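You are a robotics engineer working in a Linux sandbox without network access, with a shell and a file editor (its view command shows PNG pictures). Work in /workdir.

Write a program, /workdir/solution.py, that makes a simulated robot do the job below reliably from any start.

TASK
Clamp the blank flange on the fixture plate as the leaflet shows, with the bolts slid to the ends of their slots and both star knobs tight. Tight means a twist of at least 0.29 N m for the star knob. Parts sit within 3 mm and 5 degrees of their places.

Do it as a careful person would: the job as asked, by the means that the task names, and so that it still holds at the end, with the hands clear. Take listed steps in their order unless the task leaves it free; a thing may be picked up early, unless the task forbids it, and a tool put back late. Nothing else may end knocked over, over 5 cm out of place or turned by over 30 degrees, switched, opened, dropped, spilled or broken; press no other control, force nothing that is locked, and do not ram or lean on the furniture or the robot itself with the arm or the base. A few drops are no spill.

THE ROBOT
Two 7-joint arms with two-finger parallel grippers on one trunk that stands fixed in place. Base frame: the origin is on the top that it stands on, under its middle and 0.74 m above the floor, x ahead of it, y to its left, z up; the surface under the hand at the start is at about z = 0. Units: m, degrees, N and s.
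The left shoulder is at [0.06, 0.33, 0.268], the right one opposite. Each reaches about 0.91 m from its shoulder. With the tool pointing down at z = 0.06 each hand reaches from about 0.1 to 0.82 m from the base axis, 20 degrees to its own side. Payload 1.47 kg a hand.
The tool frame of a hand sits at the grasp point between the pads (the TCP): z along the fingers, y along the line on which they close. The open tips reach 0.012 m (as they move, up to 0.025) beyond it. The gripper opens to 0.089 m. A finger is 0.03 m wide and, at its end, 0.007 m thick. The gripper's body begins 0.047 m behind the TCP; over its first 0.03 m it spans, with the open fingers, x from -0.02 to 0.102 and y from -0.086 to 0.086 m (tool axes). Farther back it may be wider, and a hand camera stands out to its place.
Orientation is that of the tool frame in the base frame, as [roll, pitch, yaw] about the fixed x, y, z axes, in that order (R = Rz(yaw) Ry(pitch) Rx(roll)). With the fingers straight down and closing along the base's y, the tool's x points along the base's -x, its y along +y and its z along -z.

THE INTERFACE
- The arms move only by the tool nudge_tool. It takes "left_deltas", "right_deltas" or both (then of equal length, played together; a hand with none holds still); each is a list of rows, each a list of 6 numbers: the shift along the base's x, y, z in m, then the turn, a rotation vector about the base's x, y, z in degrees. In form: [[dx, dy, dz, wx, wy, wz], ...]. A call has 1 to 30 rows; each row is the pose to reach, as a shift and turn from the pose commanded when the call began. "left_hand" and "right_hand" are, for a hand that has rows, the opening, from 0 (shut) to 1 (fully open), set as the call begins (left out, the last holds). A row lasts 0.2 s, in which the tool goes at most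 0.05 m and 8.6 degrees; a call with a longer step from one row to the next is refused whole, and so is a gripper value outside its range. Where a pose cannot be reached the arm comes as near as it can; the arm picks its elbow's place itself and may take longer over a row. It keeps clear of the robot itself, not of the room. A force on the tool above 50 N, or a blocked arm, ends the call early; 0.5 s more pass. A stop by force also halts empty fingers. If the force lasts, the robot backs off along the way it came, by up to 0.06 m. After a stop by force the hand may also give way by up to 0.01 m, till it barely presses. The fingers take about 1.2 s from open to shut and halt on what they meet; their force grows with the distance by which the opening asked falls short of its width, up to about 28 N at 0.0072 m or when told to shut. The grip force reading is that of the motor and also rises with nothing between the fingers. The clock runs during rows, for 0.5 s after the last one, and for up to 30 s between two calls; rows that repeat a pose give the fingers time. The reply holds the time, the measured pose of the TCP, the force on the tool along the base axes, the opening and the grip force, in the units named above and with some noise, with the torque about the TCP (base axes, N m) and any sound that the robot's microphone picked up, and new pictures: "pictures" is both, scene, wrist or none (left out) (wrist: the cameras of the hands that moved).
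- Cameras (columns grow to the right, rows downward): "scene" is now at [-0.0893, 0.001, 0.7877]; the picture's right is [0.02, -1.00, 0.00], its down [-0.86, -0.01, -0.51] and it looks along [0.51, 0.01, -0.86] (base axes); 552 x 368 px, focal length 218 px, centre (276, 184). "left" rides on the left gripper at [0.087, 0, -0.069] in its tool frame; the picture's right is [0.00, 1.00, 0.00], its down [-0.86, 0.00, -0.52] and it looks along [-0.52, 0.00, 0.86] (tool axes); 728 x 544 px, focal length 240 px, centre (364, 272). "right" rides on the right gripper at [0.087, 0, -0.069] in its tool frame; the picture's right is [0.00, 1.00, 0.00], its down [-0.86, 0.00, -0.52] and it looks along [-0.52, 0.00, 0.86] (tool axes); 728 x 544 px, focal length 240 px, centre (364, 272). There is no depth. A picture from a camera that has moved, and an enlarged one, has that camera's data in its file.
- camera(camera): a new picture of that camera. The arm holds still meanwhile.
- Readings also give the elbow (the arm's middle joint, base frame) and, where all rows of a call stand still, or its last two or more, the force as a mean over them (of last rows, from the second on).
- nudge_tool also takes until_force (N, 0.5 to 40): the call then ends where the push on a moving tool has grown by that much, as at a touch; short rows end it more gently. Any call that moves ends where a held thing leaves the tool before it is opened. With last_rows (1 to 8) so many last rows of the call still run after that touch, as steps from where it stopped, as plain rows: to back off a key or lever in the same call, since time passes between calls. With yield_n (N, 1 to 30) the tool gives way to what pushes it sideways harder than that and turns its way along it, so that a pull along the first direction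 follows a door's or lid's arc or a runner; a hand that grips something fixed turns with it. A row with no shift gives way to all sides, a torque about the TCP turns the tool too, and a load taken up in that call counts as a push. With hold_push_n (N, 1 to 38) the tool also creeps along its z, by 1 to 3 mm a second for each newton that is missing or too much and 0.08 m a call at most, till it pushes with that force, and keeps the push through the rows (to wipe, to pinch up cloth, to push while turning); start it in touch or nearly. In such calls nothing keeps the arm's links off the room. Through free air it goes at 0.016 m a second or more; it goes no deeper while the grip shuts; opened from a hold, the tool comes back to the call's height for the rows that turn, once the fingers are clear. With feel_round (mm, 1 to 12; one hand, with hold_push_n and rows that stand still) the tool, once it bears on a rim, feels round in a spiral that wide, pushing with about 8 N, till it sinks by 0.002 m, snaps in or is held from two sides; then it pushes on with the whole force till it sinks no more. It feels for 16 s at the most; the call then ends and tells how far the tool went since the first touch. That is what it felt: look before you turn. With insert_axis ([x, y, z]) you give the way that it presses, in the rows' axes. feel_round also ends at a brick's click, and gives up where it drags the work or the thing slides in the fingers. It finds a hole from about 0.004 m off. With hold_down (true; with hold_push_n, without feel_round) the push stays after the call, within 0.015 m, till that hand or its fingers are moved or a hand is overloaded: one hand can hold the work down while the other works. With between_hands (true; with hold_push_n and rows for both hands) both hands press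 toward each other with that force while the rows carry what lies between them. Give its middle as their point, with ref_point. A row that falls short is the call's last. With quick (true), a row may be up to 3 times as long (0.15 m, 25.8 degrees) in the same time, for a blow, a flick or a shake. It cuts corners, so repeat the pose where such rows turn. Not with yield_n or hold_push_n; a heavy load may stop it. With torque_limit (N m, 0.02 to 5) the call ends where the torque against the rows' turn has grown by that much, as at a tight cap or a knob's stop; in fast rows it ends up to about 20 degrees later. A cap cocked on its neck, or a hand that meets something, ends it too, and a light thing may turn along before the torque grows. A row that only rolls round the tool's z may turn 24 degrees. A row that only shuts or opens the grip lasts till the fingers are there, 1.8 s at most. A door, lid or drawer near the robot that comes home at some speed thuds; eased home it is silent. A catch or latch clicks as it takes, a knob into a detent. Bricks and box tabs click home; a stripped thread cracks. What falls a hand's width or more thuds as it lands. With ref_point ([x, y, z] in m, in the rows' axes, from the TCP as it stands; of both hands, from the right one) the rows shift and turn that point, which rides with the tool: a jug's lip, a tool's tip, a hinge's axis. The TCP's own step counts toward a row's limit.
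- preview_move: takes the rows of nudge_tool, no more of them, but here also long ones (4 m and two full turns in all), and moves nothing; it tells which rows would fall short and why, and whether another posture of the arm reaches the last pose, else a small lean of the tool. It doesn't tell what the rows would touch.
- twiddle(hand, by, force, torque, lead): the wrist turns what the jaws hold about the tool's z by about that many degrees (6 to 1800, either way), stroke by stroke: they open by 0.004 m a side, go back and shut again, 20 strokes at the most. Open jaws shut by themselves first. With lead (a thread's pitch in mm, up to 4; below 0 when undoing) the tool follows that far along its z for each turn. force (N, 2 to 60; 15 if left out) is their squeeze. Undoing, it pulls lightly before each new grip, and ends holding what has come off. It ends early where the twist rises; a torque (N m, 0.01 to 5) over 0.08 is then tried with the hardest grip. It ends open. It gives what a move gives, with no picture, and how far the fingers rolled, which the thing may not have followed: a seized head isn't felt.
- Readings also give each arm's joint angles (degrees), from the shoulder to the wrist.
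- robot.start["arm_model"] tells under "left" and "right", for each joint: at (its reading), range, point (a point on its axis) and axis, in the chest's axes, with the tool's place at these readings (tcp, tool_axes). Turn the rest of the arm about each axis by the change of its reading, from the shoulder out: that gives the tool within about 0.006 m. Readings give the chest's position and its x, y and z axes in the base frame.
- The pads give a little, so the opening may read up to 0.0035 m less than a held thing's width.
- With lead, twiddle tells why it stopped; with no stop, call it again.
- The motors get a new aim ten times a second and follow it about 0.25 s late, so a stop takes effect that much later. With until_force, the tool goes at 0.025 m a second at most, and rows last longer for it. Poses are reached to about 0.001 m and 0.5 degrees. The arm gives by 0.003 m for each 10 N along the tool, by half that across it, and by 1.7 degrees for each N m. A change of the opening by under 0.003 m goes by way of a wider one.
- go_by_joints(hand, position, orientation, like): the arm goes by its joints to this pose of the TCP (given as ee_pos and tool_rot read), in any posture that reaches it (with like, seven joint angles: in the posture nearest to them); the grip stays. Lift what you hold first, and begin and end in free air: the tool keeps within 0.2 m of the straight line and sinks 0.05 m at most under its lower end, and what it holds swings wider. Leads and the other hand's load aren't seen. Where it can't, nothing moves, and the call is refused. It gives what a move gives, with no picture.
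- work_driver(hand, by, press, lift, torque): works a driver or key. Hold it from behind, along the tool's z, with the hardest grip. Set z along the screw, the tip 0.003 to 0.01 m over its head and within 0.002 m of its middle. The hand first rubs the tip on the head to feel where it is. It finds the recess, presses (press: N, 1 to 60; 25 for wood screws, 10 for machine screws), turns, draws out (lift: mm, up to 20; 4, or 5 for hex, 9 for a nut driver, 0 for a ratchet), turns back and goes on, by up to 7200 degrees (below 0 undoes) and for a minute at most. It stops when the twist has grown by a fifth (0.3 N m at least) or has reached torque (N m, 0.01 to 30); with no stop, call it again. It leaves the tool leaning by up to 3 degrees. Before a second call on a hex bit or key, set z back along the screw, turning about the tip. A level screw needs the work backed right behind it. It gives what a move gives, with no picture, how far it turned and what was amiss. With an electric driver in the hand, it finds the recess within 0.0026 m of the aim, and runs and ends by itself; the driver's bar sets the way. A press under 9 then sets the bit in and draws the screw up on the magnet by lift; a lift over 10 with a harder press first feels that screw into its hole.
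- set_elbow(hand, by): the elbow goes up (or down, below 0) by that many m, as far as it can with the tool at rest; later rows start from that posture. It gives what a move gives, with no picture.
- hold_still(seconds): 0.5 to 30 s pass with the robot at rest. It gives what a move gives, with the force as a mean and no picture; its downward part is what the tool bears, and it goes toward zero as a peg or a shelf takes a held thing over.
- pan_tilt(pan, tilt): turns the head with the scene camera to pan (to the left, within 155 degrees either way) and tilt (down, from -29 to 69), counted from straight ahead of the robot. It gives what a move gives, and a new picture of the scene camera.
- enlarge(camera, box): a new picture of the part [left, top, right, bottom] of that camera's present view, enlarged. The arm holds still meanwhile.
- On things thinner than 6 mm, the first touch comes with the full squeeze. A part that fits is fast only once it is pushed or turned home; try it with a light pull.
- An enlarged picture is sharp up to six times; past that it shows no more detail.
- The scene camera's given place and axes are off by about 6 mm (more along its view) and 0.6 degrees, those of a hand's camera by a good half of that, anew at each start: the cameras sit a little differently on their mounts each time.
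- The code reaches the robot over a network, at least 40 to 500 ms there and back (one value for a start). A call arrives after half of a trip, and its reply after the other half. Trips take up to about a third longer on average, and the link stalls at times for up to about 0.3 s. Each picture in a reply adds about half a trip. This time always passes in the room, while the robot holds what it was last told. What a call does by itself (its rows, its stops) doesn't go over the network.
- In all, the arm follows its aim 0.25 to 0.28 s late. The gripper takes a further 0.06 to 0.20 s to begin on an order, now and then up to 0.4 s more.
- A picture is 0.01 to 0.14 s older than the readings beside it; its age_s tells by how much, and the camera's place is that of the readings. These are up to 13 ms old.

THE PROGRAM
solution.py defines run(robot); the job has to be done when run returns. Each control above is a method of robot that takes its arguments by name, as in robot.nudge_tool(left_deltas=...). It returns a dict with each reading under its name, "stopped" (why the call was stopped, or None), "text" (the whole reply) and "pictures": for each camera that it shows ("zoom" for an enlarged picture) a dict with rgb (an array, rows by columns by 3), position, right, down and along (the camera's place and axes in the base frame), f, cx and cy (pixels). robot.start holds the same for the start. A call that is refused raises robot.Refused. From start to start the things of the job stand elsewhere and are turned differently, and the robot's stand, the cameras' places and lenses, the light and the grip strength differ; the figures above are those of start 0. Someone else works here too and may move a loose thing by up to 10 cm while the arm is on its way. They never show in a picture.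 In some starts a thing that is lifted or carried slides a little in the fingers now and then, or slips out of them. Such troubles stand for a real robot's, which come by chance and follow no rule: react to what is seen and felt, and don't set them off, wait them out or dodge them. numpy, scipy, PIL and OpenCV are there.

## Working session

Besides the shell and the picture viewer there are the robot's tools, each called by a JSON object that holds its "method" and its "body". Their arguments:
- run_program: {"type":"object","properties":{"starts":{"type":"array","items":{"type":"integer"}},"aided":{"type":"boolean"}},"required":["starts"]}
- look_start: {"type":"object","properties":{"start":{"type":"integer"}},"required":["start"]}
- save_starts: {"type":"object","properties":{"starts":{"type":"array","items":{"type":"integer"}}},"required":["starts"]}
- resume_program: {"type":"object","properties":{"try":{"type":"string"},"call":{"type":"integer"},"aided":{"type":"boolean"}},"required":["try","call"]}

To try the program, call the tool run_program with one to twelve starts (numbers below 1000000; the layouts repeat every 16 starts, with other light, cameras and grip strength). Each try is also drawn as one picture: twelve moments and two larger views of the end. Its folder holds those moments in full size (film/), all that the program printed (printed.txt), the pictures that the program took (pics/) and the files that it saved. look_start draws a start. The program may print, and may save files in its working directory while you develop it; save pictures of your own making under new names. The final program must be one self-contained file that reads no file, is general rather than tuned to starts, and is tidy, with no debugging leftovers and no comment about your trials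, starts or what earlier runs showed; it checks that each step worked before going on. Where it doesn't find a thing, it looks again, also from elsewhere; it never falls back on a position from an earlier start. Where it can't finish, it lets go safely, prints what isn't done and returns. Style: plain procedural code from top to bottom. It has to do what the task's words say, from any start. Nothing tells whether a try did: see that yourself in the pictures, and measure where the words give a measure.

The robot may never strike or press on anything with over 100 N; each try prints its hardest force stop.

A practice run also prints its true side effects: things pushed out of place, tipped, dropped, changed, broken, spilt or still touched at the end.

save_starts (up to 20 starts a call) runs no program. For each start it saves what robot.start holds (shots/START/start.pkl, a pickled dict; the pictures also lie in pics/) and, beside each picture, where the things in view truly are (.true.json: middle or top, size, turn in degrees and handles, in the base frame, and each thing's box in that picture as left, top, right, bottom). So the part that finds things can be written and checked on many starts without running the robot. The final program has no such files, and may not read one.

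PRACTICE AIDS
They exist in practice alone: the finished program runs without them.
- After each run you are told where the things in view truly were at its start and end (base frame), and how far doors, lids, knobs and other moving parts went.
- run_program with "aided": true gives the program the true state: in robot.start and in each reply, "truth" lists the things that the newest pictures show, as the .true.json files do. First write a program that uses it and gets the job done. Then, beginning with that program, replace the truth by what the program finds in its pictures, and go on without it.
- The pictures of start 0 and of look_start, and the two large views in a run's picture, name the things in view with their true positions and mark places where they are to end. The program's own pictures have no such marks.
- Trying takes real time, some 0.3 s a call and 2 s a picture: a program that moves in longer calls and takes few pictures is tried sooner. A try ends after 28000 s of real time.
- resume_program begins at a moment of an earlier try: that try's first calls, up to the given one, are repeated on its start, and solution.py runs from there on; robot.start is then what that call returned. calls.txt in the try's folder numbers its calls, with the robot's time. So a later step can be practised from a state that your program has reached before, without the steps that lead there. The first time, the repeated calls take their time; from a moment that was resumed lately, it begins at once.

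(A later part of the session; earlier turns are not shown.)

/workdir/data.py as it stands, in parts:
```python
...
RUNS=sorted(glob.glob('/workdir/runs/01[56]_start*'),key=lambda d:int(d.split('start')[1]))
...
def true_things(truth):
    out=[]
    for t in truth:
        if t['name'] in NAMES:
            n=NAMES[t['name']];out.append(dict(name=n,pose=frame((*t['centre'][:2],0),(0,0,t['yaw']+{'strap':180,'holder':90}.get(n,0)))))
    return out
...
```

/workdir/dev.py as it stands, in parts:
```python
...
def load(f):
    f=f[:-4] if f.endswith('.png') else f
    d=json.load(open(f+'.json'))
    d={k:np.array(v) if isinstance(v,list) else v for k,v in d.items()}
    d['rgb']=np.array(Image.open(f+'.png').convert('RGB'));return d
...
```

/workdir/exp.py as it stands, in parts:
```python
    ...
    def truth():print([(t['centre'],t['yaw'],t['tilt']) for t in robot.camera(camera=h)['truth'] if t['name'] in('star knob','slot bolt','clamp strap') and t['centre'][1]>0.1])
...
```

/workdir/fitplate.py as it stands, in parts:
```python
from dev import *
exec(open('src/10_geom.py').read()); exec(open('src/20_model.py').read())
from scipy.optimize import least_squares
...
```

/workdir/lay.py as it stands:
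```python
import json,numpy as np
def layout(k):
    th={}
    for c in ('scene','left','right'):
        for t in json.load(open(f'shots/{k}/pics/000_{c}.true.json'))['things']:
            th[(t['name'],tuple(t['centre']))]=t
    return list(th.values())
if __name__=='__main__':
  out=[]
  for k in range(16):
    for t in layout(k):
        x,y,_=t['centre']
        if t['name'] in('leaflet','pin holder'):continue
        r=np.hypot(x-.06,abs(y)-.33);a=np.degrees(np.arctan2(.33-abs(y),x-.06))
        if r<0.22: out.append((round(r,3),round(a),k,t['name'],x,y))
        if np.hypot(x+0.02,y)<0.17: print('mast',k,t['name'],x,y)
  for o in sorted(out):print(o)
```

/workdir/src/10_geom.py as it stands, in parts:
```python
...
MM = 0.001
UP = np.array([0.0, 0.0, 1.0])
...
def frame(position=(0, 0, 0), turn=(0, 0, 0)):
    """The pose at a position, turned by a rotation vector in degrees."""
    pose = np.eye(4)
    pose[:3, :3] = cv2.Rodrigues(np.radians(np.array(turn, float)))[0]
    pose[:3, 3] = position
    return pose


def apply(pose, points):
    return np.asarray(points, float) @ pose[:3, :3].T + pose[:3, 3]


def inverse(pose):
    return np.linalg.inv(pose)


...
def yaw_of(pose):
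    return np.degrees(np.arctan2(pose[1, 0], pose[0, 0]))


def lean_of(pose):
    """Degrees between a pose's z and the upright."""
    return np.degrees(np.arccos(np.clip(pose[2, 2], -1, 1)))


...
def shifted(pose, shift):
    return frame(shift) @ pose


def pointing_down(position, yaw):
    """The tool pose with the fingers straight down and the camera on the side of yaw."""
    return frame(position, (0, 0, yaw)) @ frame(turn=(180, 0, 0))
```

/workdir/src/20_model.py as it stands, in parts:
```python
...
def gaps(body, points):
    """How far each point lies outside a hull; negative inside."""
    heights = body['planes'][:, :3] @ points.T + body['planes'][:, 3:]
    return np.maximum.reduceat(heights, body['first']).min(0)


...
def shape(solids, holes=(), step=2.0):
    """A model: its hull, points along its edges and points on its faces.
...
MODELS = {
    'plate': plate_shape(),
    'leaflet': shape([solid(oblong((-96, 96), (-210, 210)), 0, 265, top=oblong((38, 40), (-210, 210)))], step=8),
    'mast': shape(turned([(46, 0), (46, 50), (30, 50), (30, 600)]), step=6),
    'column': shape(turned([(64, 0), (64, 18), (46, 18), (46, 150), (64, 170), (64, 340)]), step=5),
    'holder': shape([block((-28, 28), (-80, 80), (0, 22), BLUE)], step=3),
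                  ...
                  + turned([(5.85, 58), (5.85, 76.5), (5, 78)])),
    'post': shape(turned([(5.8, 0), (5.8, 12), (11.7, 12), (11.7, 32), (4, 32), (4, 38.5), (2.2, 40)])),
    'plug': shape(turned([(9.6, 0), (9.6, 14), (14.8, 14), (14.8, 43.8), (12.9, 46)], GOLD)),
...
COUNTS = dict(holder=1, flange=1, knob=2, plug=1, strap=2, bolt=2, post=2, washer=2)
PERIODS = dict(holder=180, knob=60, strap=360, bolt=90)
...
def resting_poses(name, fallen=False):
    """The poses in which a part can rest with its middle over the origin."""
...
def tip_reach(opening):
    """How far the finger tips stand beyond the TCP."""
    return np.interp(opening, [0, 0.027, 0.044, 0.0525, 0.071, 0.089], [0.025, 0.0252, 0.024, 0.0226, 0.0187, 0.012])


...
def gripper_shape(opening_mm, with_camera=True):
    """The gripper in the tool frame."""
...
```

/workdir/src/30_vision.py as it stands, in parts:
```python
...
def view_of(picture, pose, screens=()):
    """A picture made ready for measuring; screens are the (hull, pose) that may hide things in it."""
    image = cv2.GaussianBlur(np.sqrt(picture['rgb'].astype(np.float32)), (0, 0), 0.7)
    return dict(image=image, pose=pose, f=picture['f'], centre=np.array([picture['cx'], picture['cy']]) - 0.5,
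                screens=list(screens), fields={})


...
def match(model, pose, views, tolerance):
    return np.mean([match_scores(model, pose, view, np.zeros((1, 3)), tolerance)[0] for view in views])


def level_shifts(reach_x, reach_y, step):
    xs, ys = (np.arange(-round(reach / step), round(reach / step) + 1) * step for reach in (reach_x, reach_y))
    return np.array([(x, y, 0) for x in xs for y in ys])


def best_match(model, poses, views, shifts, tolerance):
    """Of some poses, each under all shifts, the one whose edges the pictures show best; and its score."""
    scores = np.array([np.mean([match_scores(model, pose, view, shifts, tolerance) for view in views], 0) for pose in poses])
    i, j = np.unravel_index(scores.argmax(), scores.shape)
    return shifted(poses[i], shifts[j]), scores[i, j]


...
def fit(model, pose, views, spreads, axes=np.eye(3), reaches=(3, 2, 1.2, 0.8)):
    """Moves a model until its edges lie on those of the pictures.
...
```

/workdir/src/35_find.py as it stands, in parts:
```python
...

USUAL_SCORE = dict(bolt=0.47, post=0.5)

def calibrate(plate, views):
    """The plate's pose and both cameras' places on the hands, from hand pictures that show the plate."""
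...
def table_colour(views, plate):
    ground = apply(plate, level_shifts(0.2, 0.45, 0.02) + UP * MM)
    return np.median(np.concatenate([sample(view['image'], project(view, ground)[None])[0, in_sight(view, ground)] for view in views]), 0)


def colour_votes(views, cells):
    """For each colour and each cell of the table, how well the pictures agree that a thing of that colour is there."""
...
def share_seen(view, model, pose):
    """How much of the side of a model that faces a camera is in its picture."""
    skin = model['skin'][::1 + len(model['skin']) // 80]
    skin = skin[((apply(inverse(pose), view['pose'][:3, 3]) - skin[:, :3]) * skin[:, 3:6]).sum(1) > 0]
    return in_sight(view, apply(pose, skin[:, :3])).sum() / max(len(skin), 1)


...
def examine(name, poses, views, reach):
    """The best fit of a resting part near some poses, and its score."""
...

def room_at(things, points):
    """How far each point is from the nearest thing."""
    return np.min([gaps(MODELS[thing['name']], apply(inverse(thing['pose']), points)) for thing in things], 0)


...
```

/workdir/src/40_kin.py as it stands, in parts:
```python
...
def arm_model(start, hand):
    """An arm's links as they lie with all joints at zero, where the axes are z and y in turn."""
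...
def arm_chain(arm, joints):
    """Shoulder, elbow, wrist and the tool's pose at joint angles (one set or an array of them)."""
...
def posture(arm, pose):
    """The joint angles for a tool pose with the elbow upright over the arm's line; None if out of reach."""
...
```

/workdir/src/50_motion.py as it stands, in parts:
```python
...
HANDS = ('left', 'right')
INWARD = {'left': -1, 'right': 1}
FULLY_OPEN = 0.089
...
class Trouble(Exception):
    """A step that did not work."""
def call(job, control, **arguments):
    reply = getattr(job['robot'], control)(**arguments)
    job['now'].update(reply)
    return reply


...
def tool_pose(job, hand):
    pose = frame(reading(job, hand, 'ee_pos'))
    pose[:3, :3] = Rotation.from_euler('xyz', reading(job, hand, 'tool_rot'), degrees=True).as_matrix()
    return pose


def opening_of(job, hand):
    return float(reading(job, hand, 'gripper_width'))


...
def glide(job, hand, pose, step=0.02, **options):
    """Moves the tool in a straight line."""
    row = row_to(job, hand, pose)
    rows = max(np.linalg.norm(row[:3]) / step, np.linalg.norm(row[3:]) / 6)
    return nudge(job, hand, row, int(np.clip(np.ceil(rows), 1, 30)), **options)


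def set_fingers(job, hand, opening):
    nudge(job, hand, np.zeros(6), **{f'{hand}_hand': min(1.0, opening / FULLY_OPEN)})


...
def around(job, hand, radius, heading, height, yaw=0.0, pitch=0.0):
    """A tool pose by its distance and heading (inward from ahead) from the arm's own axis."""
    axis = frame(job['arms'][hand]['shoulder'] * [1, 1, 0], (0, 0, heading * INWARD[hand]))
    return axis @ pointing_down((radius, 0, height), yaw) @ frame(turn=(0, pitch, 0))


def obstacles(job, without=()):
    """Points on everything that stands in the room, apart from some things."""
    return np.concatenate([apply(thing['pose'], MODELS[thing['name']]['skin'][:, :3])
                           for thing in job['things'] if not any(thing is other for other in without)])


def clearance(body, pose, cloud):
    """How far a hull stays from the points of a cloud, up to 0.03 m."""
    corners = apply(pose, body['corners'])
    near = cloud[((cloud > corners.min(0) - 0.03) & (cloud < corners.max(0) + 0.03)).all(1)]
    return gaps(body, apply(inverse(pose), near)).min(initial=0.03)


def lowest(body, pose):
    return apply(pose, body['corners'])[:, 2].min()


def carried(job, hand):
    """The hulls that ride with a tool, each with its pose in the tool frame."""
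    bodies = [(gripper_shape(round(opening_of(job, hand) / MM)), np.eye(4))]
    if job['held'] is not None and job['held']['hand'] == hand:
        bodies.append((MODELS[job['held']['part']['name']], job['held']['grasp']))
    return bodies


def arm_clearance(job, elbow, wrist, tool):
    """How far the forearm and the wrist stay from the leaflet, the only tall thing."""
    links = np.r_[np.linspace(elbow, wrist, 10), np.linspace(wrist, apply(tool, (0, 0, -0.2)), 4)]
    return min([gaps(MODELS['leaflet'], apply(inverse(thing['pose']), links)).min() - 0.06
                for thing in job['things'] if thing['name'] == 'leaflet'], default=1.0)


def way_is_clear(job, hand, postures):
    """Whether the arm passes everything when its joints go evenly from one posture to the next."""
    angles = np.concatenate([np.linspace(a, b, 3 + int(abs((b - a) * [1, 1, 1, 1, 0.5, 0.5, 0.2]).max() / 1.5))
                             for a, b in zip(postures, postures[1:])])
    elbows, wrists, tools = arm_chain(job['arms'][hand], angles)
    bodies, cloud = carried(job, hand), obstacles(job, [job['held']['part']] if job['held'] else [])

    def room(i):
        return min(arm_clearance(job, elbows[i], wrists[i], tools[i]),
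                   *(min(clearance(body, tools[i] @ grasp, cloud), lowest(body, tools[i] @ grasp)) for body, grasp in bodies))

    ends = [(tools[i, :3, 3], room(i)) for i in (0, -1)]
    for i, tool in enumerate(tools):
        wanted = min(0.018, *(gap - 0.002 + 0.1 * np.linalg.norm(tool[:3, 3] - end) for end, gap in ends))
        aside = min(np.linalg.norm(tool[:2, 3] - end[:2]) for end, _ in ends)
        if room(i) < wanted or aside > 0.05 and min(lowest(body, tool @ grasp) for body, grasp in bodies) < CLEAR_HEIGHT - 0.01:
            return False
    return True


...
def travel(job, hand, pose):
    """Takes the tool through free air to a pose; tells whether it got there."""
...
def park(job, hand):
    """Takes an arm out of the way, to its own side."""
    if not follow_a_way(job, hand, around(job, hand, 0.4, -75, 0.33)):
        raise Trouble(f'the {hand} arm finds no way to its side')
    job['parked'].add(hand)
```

View /workdir/pics/m.png

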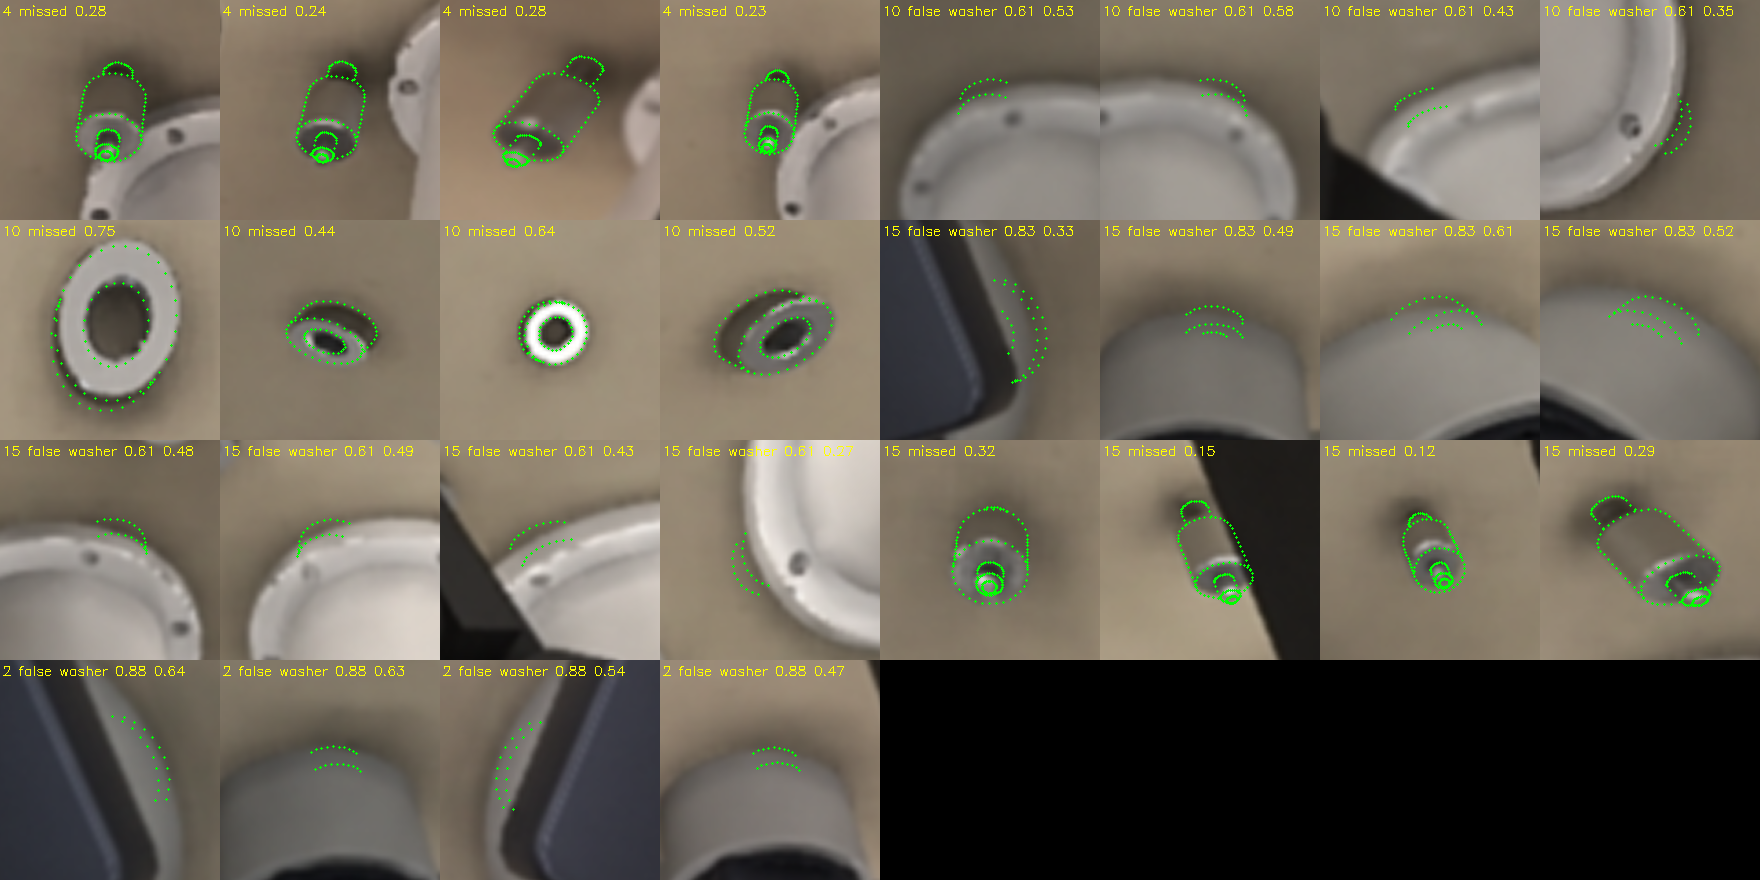

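```bash
cd /workdir && python3 - <<'E'
s=open('src/35_find.py').read()
a=s.index('def room_at')
s=s[:a]+'''def among(view, things):
    """The same picture, with some things as further screens."""
    return dict(view, screens=view['screens'] + [(MODELS[thing['name']], thing['pose']) for thing in things])


def room_at(things, points):
    """How far each point is from the nearest thing."""
    return np.min([gaps(MODELS[thing['name']], apply(inverse(thing['pose']), points)) for thing in things], 0)


def detect(views, known, wanted, middle, reach, fallen=False):
    """Finds the wanted numbers of parts on a stretch of the table, apart from the known things."""
    views = [among(view, known) for view in views]
    cells = (level_shifts(*reach, 0.004) + middle * [1, 1, 0]).reshape(2 * round(reach[0] / 0.004) + 1, -1, 3)
    votes, found = colour_votes(views, cells), []
    for names in (('holder', 'flange', 'knob', 'plug', 'strap'), ('bolt', 'post', 'washer')):
        options = []
        for name in (name for name in names if wanted.get(name)):
            model, rests = MODELS[name], resting_poses(name, fallen)
            size = np.hypot(*apply(rests[0], model['corners']).T[:2]).max()
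            marked = votes[model['colour']] > 0.55
            marked[marked] = room_at(known + found, cells[marked] + UP * 0.007) > 0.003
            near, wide = (ndimage.gaussian_filter(marked * votes[model['colour']], size / scale) for scale in (0.009, 0.003))
            heat = near - wide
            peaks = (heat == ndimage.maximum_filter(heat, 7)) & (heat > 0.12)
            for seed in cells[peaks][np.argsort(-heat[peaks])[:16]]:
                pose, score = examine(name, [shifted(pose, seed) for pose in rests], views, max(0.016, size / 3))
                options.append(dict(name=name, pose=pose, score=score))
        for part in sorted(options, key=lambda part: -part['score']):
            free = room_at(known + found, apply(part['pose'], MODELS[part['name']]['skin'][:, :3])).min() > -0.004
            if part['score'] > 0.35 and free and sum(other['name'] == part['name'] for other in found) < wanted[part['name']]:
                found.append(part)
    return found
'''
s=s.replace("USUAL_SCORE = dict(bolt=0.47, post=0.5)","USUAL_SCORE = dict(bolt=0.47, post=0.43)\nSURE = 0.65")
open('src/35_find.py','w').write(s)
s=open('src/20_model.py').read()
s=s.replace("(4, 32), (4, 38.5), (2.2, 40)]","(3.9, 32), (3.9, 39.3)]")
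open('src/20_model.py','w').write(s)
E
cat > src/60_survey.py <<'E'


# ---------------------------------------------------------------- looking

def hand_view(job, hand, point=None, half_width=None):
    """A picture of a hand's camera; given a point, an enlarged one that shows half_width to its sides."""
    tool = tool_pose(job, hand)
    pose, lens = tool @ job['mounts'][hand], job['robot'].start['pictures'][hand]
    if point is None:
        picture = call(job, 'camera', camera=hand)['pictures'][hand]
    else:
        size, local = np.array(lens['rgb'].shape[1::-1]), apply(inverse(pose), point)
        half = size / size[1] * np.clip(half_width * lens['f'] / local[2], size[1] / 12, size[1] / 2)
        middle = np.clip(local[:2] / local[2] * lens['f'] + (lens['cx'], lens['cy']), half, size - half)
        picture = call(job, 'enlarge', camera=hand, box=np.r_[middle - half, middle + half].tolist())['pictures']['zoom']
    fingers = gripper_shape(round(opening_of(job, hand) / MM), with_camera=False)
    return dict(view_of(picture, pose, [(fingers, tool)]), hand=hand, tool=tool, **job['tints'][hand])


def scene_view(picture):
    pose = frame(picture['position'])
    pose[:3, :3] = Rotation.from_matrix(np.c_[picture['right'], picture['down'], picture['along']]).as_matrix()
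    return view_of(picture, pose)


def middle_of(thing):
    return apply(thing['pose'], MODELS[thing['name']]['middle'])


def others(job, *left_out):
    return [thing for thing in job['things'] if not any(thing is other for other in left_out)]


def clear_the_view(job):
    """Lifts both hands over the leaflet's height, opens them and takes them to the sides."""
    for hand in HANDS:
        here = tool_pose(job, hand)
        glide(job, hand, shifted(here, UP * max(0.0, 0.33 - here[2, 3])), **{f'{hand}_hand': 1.0})
    for hand in sorted(HANDS, key=lambda hand: tool_pose(job, hand)[1, 3] * INWARD[hand]):
        park(job, hand)


def find_standing(name, view, middles, reach, yaws):
    """Where a large thing stands in a picture of the scene camera, and how well it matches."""
    model, shifts = MODELS[name], level_shifts(*reach, 0.006)
    guesses = [best_match(model, [frame(middle, UP * yaw) for yaw in yaws], [view], shifts, 0.007)[0] for middle in middles]
    poses = [fit(model, guess, [view], [8, 8, 0, 0, 0, 4], reaches=(10, 7, 5)) for guess in guesses]
    return max(((pose, match(model, pose, [view], 0.004)) for pose in poses), key=lambda found: found[1])


def find_plate_and_leaflet(job):
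    """The rough places of the plate and the leaflet, from the scene camera."""
    for pan, tilt in ((0, 56), (20, 62), (-20, 50), (0, 44)):
        view = scene_view(call(job, 'pan_tilt', pan=pan, tilt=tilt)['pictures']['scene'])
        plate, plate_score = find_standing('plate', view, [(0.35, y, 0) for y in np.linspace(-0.4, 0.4, 5)], (0.16, 0.1), range(-20, 21, 4))
        behind = [apply(plate, (0.3, y, 0)) for y in np.linspace(-0.3, 0.3, 5)]
        leaflet, leaflet_score = find_standing('leaflet', view, behind, (0.16, 0.08), range(-32, 33, 4))
        if plate_score > 0.24 and leaflet_score > 0.35:
            job['plate'], job['leaflet'] = dict(name='plate', pose=plate), dict(name='leaflet', pose=leaflet)
            job['things'] += [job['plate'], job['leaflet']]
            return
    raise Trouble('the plate and the leaflet are not to be seen')


def bearing(job, hand, point):
    """A point's distance and heading from an arm's own axis."""
    out = point[:2] - job['arms'][hand]['shoulder'][:2]
    return np.linalg.norm(out), np.degrees(np.arctan2(out[1], out[0])) * INWARD[hand]


def look_at_plate(job, hand, turn):
    """Close pictures of the plate from four sides."""
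    radius, heading = bearing(job, hand, job['plate']['pose'][:3, 3])
    return [hand_view(job, hand) for yaw in (-130, -45, 45, 130)
            if travel(job, hand, around(job, hand, np.clip(radius, 0.24, 0.64), heading, 0.105, yaw + turn))]


def look_over_table(job, hand, turn):
    """Pictures of the table from above, round an arm's axis."""
    stations = [(0.36, heading, 0.3, 0, 20) for heading in (70, 25, -20)] + [(0.24, heading, 0.19, 0, 5) for heading in (-35, 20, 75)]
    return [hand_view(job, hand) for radius, heading, *rest in stations
            if travel(job, hand, around(job, hand, radius, heading + turn, *rest))]


def look_at(job, point, half_width, count, height=0.14):
    """Pictures of a place from several sides, with the nearer hand."""
    hand = min(HANDS, key=lambda hand: bearing(job, hand, point)[0] - 0.2 * (hand not in job['parked']))
    radius, heading = bearing(job, hand, point)
    set_fingers(job, hand, FULLY_OPEN)
    views = []
    for yaw, aside in ((-60, 0), (60, 0), (0, 0), (-120, 0), (120, 0), (-20, -20), (20, -35)):
        pose = around(job, hand, np.clip(radius, 0.22, 0.64), heading + aside, height, yaw)
        if len(views) < count and travel(job, hand, pose):
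            views.append(hand_view(job, hand, point, half_width))
    return views


def missing(job):
    """How many of each part are not found."""
    return {name: count - sum(thing['name'] == name for thing in job['things']) for name, count in COUNTS.items()}


def find_parts(job, views, middle, reach, fallen=False):
    """Adds the missing parts that some pictures show; a doubtful one gets a closer look first."""
    found = detect(views, job['things'], missing(job), middle, reach, fallen)
    job['things'] += found
    for part in found:
        if part['score'] < SURE:
            close = look_at(job, middle_of(part), 2.5 * MODELS[part['name']]['radius'], 2)
            views += close
            part['pose'], part['score'] = examine(part['name'], [part['pose']], [among(view, others(job, part)) for view in close], 0.008)
            if part['score'] < SURE:
                job['things'] = others(job, part)


def search_table(job, views, fallen=False):
    find_parts(job, views, apply(job['plate']['pose'], (0, -0.04, 0)), (0.34, 0.62), fallen)


def survey(job):
    """Measures the plate and the cameras' mounts, and finds all loose things."""
    views = []
    for turn in (0, 20, -20):
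        for hand in HANDS:
            views += look_at_plate(job, hand, turn) + look_over_table(job, hand, turn)
        plate, mounts, score = calibrate(job['plate']['pose'], views)
        if score < 0.4:
            continue
        job['plate']['pose'], job['mounts'] = plate, mounts
        for hand in HANDS:
            own = [view for view in views if view['hand'] == hand]
            for view in own:
                view['pose'] = view['tool'] @ mounts[hand]
            job['tints'][hand] = dict(table=table_colour([among(view, job['things']) for view in own], plate))
        measure_leaflet(job, views)
        views = [dict(view, **job['tints'][view['hand']]) for view in views]
        search_table(job, views)
        if not any(missing(job).values()):
            return
    if not all(job['tints'].values()):
        raise Trouble('the plate could not be measured')


def measure_leaflet(job, views):
    model, pose = MODELS['leaflet'], job['leaflet']['pose']
    views = sorted((dict(view_without_table(view)) for view in views), key=lambda view: -share_seen(view, model, pose))[:4]
    pose, _ = best_match(model, [pose @ frame(turn=UP * yaw) for yaw in range(-4, 5, 2)], views, level_shifts(0.04, 0.024, 0.004), 0.005)
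    job['leaflet']['pose'] = fit(model, pose, views, [5, 5, 0, 0, 0, 2], reaches=(6, 4, 3))


def view_without_table(view):
    return {key: value for key, value in view.items() if key != 'table'}
E
cat > src/70_plan.py <<'E'


# ---------------------------------------------------------------- choosing a grip

# In mm and degrees: the width between the pads, the height of the pinch on the part, how far the
# finger tips reach past the pinch, and the step between the tool's yaws on the part.
GRIPS = dict(bolt=(11.7, 64, 14, 15), post=(23.6, 24, 7, 15), plug=(29.4, 33, 10, 15), flange=(47.8, 22, 9.5, 15),
             strap=(28.2, 8, 6, 180), washer=(27.8, 5.5, 4, 15), knob=(45.2, 23.5, 7.5, 60))
SPARE = 0.014
HOVER = 0.06


def width_of(name):
    return GRIPS[name][0] * MM


@functools.cache
def grips(name):
    """The tool's poses on a part, in the part's frame, each after its cost; the best come first."""
    _, height, depth, step = GRIPS[name]
    options = []
    for yaw, pitch, aside, share in itertools.product(range(0, 360, step), (0, -10, 10, -20, 20, -30, 30, -45, 45, -60, 60, -90, 90),
                                                      (0, 10, -10), (1, 0.5)):
        pad = np.array([aside * MM, 0, tip_reach(width_of(name)) - depth * share * MM])
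        options.append((abs(pitch) / 8 + abs(aside) / 7 + 3 * (1 - share),
                        pointing_down(UP * height * MM, yaw) @ frame(turn=(0, pitch, 0)) @ frame(-pad)))
    return sorted(options, key=lambda option: option[0])


def strain(job, hand, name, poses, cloud):
    """What it costs to have the open gripper at some poses: little where there is room, infinite where it can't be."""
    arm, body = job['arms'][hand], gripper_shape(round((width_of(name) + SPARE) / MM))
    if lowest(body, poses[0]) < 0.0018 or poses[0][2, 2] > -0.45:
        return np.inf
    costs = []
    for pose in poses:
        angles = posture(arm, pose)
        if angles is None:
            return np.inf
        elbow, wrist, _ = arm_chain(arm, angles)
        room = min(clearance(body, shifted(pose, UP * 0.004), cloud) - 0.004, arm_clearance(job, elbow, wrist, pose))
        own_room = clearance(body, pose, obstacles(job['body']))
        if room < 0 or own_room < 0.003:
            return np.inf
        limit = np.minimum(angles - arm['limits'][:, 0], arm['limits'][:, 1] - angles)[:6].min()
        costs.append(np.interp(room, [0, 0.004], [2, 0]) + np.interp(own_room, [0.003, 0.03], [6, 0]) + np.interp(limit, [3, 12], [2, 0])
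                     + np.interp(np.linalg.norm(wrist - arm['shoulder']), [0.5, 0.62], [0, 1.5]) + abs(angles[6]) / 300)
    return max(costs)


def backed_off(pose, distance):
    return pose @ frame(-UP * distance)


def choose_grip(job, part, targets, entry, suits=None, things=None):
    """The hand, grip and target with which a part is best taken from where it is to one of some targets."""
    name, things = part['name'], things or job['things']
    here, there = obstacles(things), obstacles([thing for thing in things if thing is not part])
    best = dict(cost=np.inf)
    for (cost, grip), hand in itertools.product(grips(name), HANDS):
        pose = part['pose'] @ grip
        if cost >= best['cost']:
            break
        if abs(pose[2, 1]) > 0.15 or any(hand == other and np.allclose(pose, refused, atol=0.01) for other, refused in job['refused']):
            continue
        cost += 0.5 * (hand in job['parked']) + strain(job, hand, name, [backed_off(pose, HOVER * share) for share in (0, 0.5, 1)], here)
        for target in targets:
            if cost < best['cost'] and (suits is None or suits(hand, target @ grip)):
                total = cost + strain(job, hand, name, [shifted(target @ grip, UP * rise) for rise in (0, entry + 0.03)], there)
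                if total < best['cost']:
                    best = dict(cost=total, part=part, hand=hand, grip=grip, target=target)
    return best


def alike(name, pose):
    """The poses in which a part looks the same as in the given one."""
    return [pose @ frame(turn=UP * yaw) for yaw in range(0, 360, PERIODS.get(name, 30))]
E
python3 - <<'E'
s=open('/workdir/src/50_motion.py').read()
a=s.index('def obstacles');b=s.index('def clearance')
s=s[:a]+'''def obstacles(things):
    """Points all over some things."""
    return np.concatenate([apply(thing['pose'], MODELS[thing['name']]['skin'][:, :3]) for thing in things])


'''+s[b:]
s=s.replace("obstacles(job, [job['held']['part']] if job['held'] else [])","obstacles(others(job, job['held'] and job['held']['part']))")
s=s.replace("bodies.append((MODELS[job['held']['part']['name']], job['held']['grasp']))","bodies.append((MODELS[job['held']['part']['name']], inverse(job['held']['grip'])))")
open('/workdir/src/50_motion.py','w').write(s)
E
cat > t12.py <<'E'
from data import *
from lay import layout
SE=dict(bolt=(87,12,22),post=(128,22,12),plug=(0,20,14),flange=(0,44,22),strap=(95.5,54,36),washer=(87,68,22),knob=(87,85.8,4))
def make_job(k):
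    d=RUNS[k];log=pickle.load(open(d+'/log.pkl','rb'));truth={}
    for n,kw,r in log:
        for t in r.get('truth') or []: truth.setdefault((t['name'],tuple(np.round(t['centre'],2))),t)
    P,M,leaf=pickle.load(open('/workdir/cal16.pkl','rb'))[d];tl=[t for t in truth.values() if t['name']=='leaflet'][0]
    arms={h:arm_model(log[0][2],h) for h in HANDS}
    body=[dict(name='mast',pose=frame())]+[dict(name='column',pose=frame(a['shoulder']*[1,1,0])) for a in arms.values()]
    plate=dict(name='plate',pose=P)
    return dict(arms=arms,body=body,plate=plate,things=body+[plate,dict(name='leaflet',pose=frame((*tl['centre'][:2],0),UP*(tl['yaw']+90)))]+true_things(truth.values()),refused=[],parked=set(),held=None)
if __name__=='__main__':
  for k in range(int(sys.argv[1]),16,2):
    job=make_job(k);out=f'{k}:';t0=time.time()
    for name,(y,z,entry) in SE.items():
        for side in ((1,-1) if y else (1,)):
            seat=job['plate']['pose']@frame((0,y*side*MM,z*MM),UP*-90*side);T=alike(name,seat if name!='bolt' else seat@frame((0,0,0)))
            if name=='bolt':T=[shifted(t,(-0.069,0,0)) for t in T]
            suits={'bolt':lambda h,p:abs(p[0,1])>0.85,'knob':lambda h,p:p[2,2]<-0.999}.get(name)
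            parts=[p for p in job['things'] if p['name']==name and not p.get('placed')]
            plans=[choose_grip(job,p,T,entry*MM,suits) for p in parts];i=int(np.argmin([p['cost'] for p in plans]));b=plans[i];p=parts[i]
            if b['cost']<np.inf:
                out+=f" {name[:3]}{b['hand'][0].upper()} {b['cost']:.1f}"+(f"/{180-lean_of(b['grip']):.0f}°" if lean_of(b['grip'])<179 else '')
            else:
                r=choose_grip(job,p,alike(name,frame((0.3,np.sign(p['pose'][1,3])*0.7,0))),0)
                out+=f" **{name} {p['pose'][:2,3]} {yaw_of(p['pose']):.0f} relay {r['cost']:.1f}**"
            p['pose']=seat;p['placed']=True
    print(out,f'{time.time()-t0:.0f}s',flush=True)
E
export OMP_NUM_THREADS=1 OPENBLAS_NUM_THREADS=1; (python3 t12.py 0 > a.txt & python3 t12.py 1 > b.txt; wait); cat a.txt b.txt
```

```text
0: bolR 0.4 bolR 0.4 posL 0.4 posR 3.3/10° pluR 0.7 flaL 0.5 strR 1.1 strR 0.7 wasR 0.5 wasL 0.5 knoL 3.3 knoL 4.7 25s
2: bolR 1.2 bolL 0.5 posR 1.8 posL 4.1/10° pluL 0.6 flaL 0.5 strL 0.8 strR 0.7 wasL 1.4 wasR 0.5 knoL 0.5 knoL 6.1 34s
4: bolR 1.2 bolL 0.5 posL 0.5 posL 11.9/30° pluR 2.6/10° flaL 0.5 strL 1.0 strR 1.1 wasL 1.0 wasL 0.9 knoL 0.4 knoL 0.5 36s
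6: bolR 0.5 bolL 0.7 posR 0.7 posR 3.6/10° pluL 0.7 flaL 0.5 strL 1.0 strR 0.7 wasR 0.5 wasL 0.4 knoL 0.4 knoR 0.4 26s
8: bolR 0.6 bolR 0.7 posL 0.9 posR 2.4 pluL 0.7 flaL 0.5 strL 1.1 strL 3.3 wasL 0.6 wasR 0.7 knoL 0.4 knoR 0.4 21s
10: bolR 1.7/10° bolR 4.1/20° posL 0.4 posR 0.8 pluL 1.4 flaR 0.5 strR 0.7 strR 0.9 wasR 0.5 wasR 0.7 knoR 0.4 knoR 0.5 20s
12: bolL 0.4 bolL 0.5 posL 0.4 posR 0.5 pluR 2.5/10° flaL 0.5 strR 0.7 strL 1.1 wasR 0.5 wasR 2.0 knoR 0.4 knoL 1.8 18s
14: bolR 0.5 bolR 6.5/30° posL 0.4 posL 0.4 pluR 0.7 flaL 0.4 strR 0.8 strR 3.6 wasR 0.5 wasL 1.5 knoL 0.4 knoR 0.4 30s
1: bolR 0.5 bolL 0.4 posL 0.5 posL 1.4 pluR 1.0 flaR 0.6 strR 1.1 strL 13.4/30° wasR 0.4 wasL 0.5 knoL 1.4 knoR 3.7 18s
3: bolL 0.5 bolR 0.5 posL 0.4 posR 0.4 pluR 2.2/10° flaL 0.5 strR 0.8 strL 2.5 wasL 0.5 wasL 14.2/20° knoR 0.5 **knob [ 0.151 -0.426] 51 relay 4.3** 20s
5: bolR 0.5 bolL 0.5 posL 0.4 posL 0.9 pluR 5.0/20° flaL 0.5 strL 1.1 strR 1.8 wasL 0.6 wasL 1.9 knoR 0.5 knoR 0.5 17s
7: bolR 0.5 bolR 4.1/20° posL 0.3 posR 2.3/10° pluR 0.7 flaR 0.9 strR 0.9 strR 1.1 wasR 0.5 wasR 3.8 knoR 0.4 **knob [ 0.107 -0.473] 35 relay 4.0** 34s
9: bolR 0.5 bolR 0.5 posL 0.4 posL 0.4 pluL 0.7 flaL 0.5 strL 0.8 strL 6.5/10° wasR 0.5 wasL 7.2/10° knoR 0.5 knoR 0.4 20s
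11: bolL 0.5 bolR 0.6 posL 0.3 posR 0.4 pluR 0.8 flaL 0.5 strR 1.2 strR 4.7/10° wasR 0.5 wasR 1.6 knoL 0.7 knoL 5.2 15s
13: bolR 0.5 bolL 0.9 posL 0.4 posR 0.9 pluR 0.8 flaL 0.5 strL 1.0 strR 0.7 wasR 0.5 wasL 8.4/10° knoL 0.4 **knob [ 0.249 -0.42 ] 80 relay 2.2** 22s
15: bolL 0.5 bolL 1.2 posL 0.4 posR 0.5 pluL 1.9/10° flaL 0.5 strR 1.3 strR 10.2/30° wasL 0.6 wasL 4.0/10° knoR 0.4 knoR 0.5 17s
```

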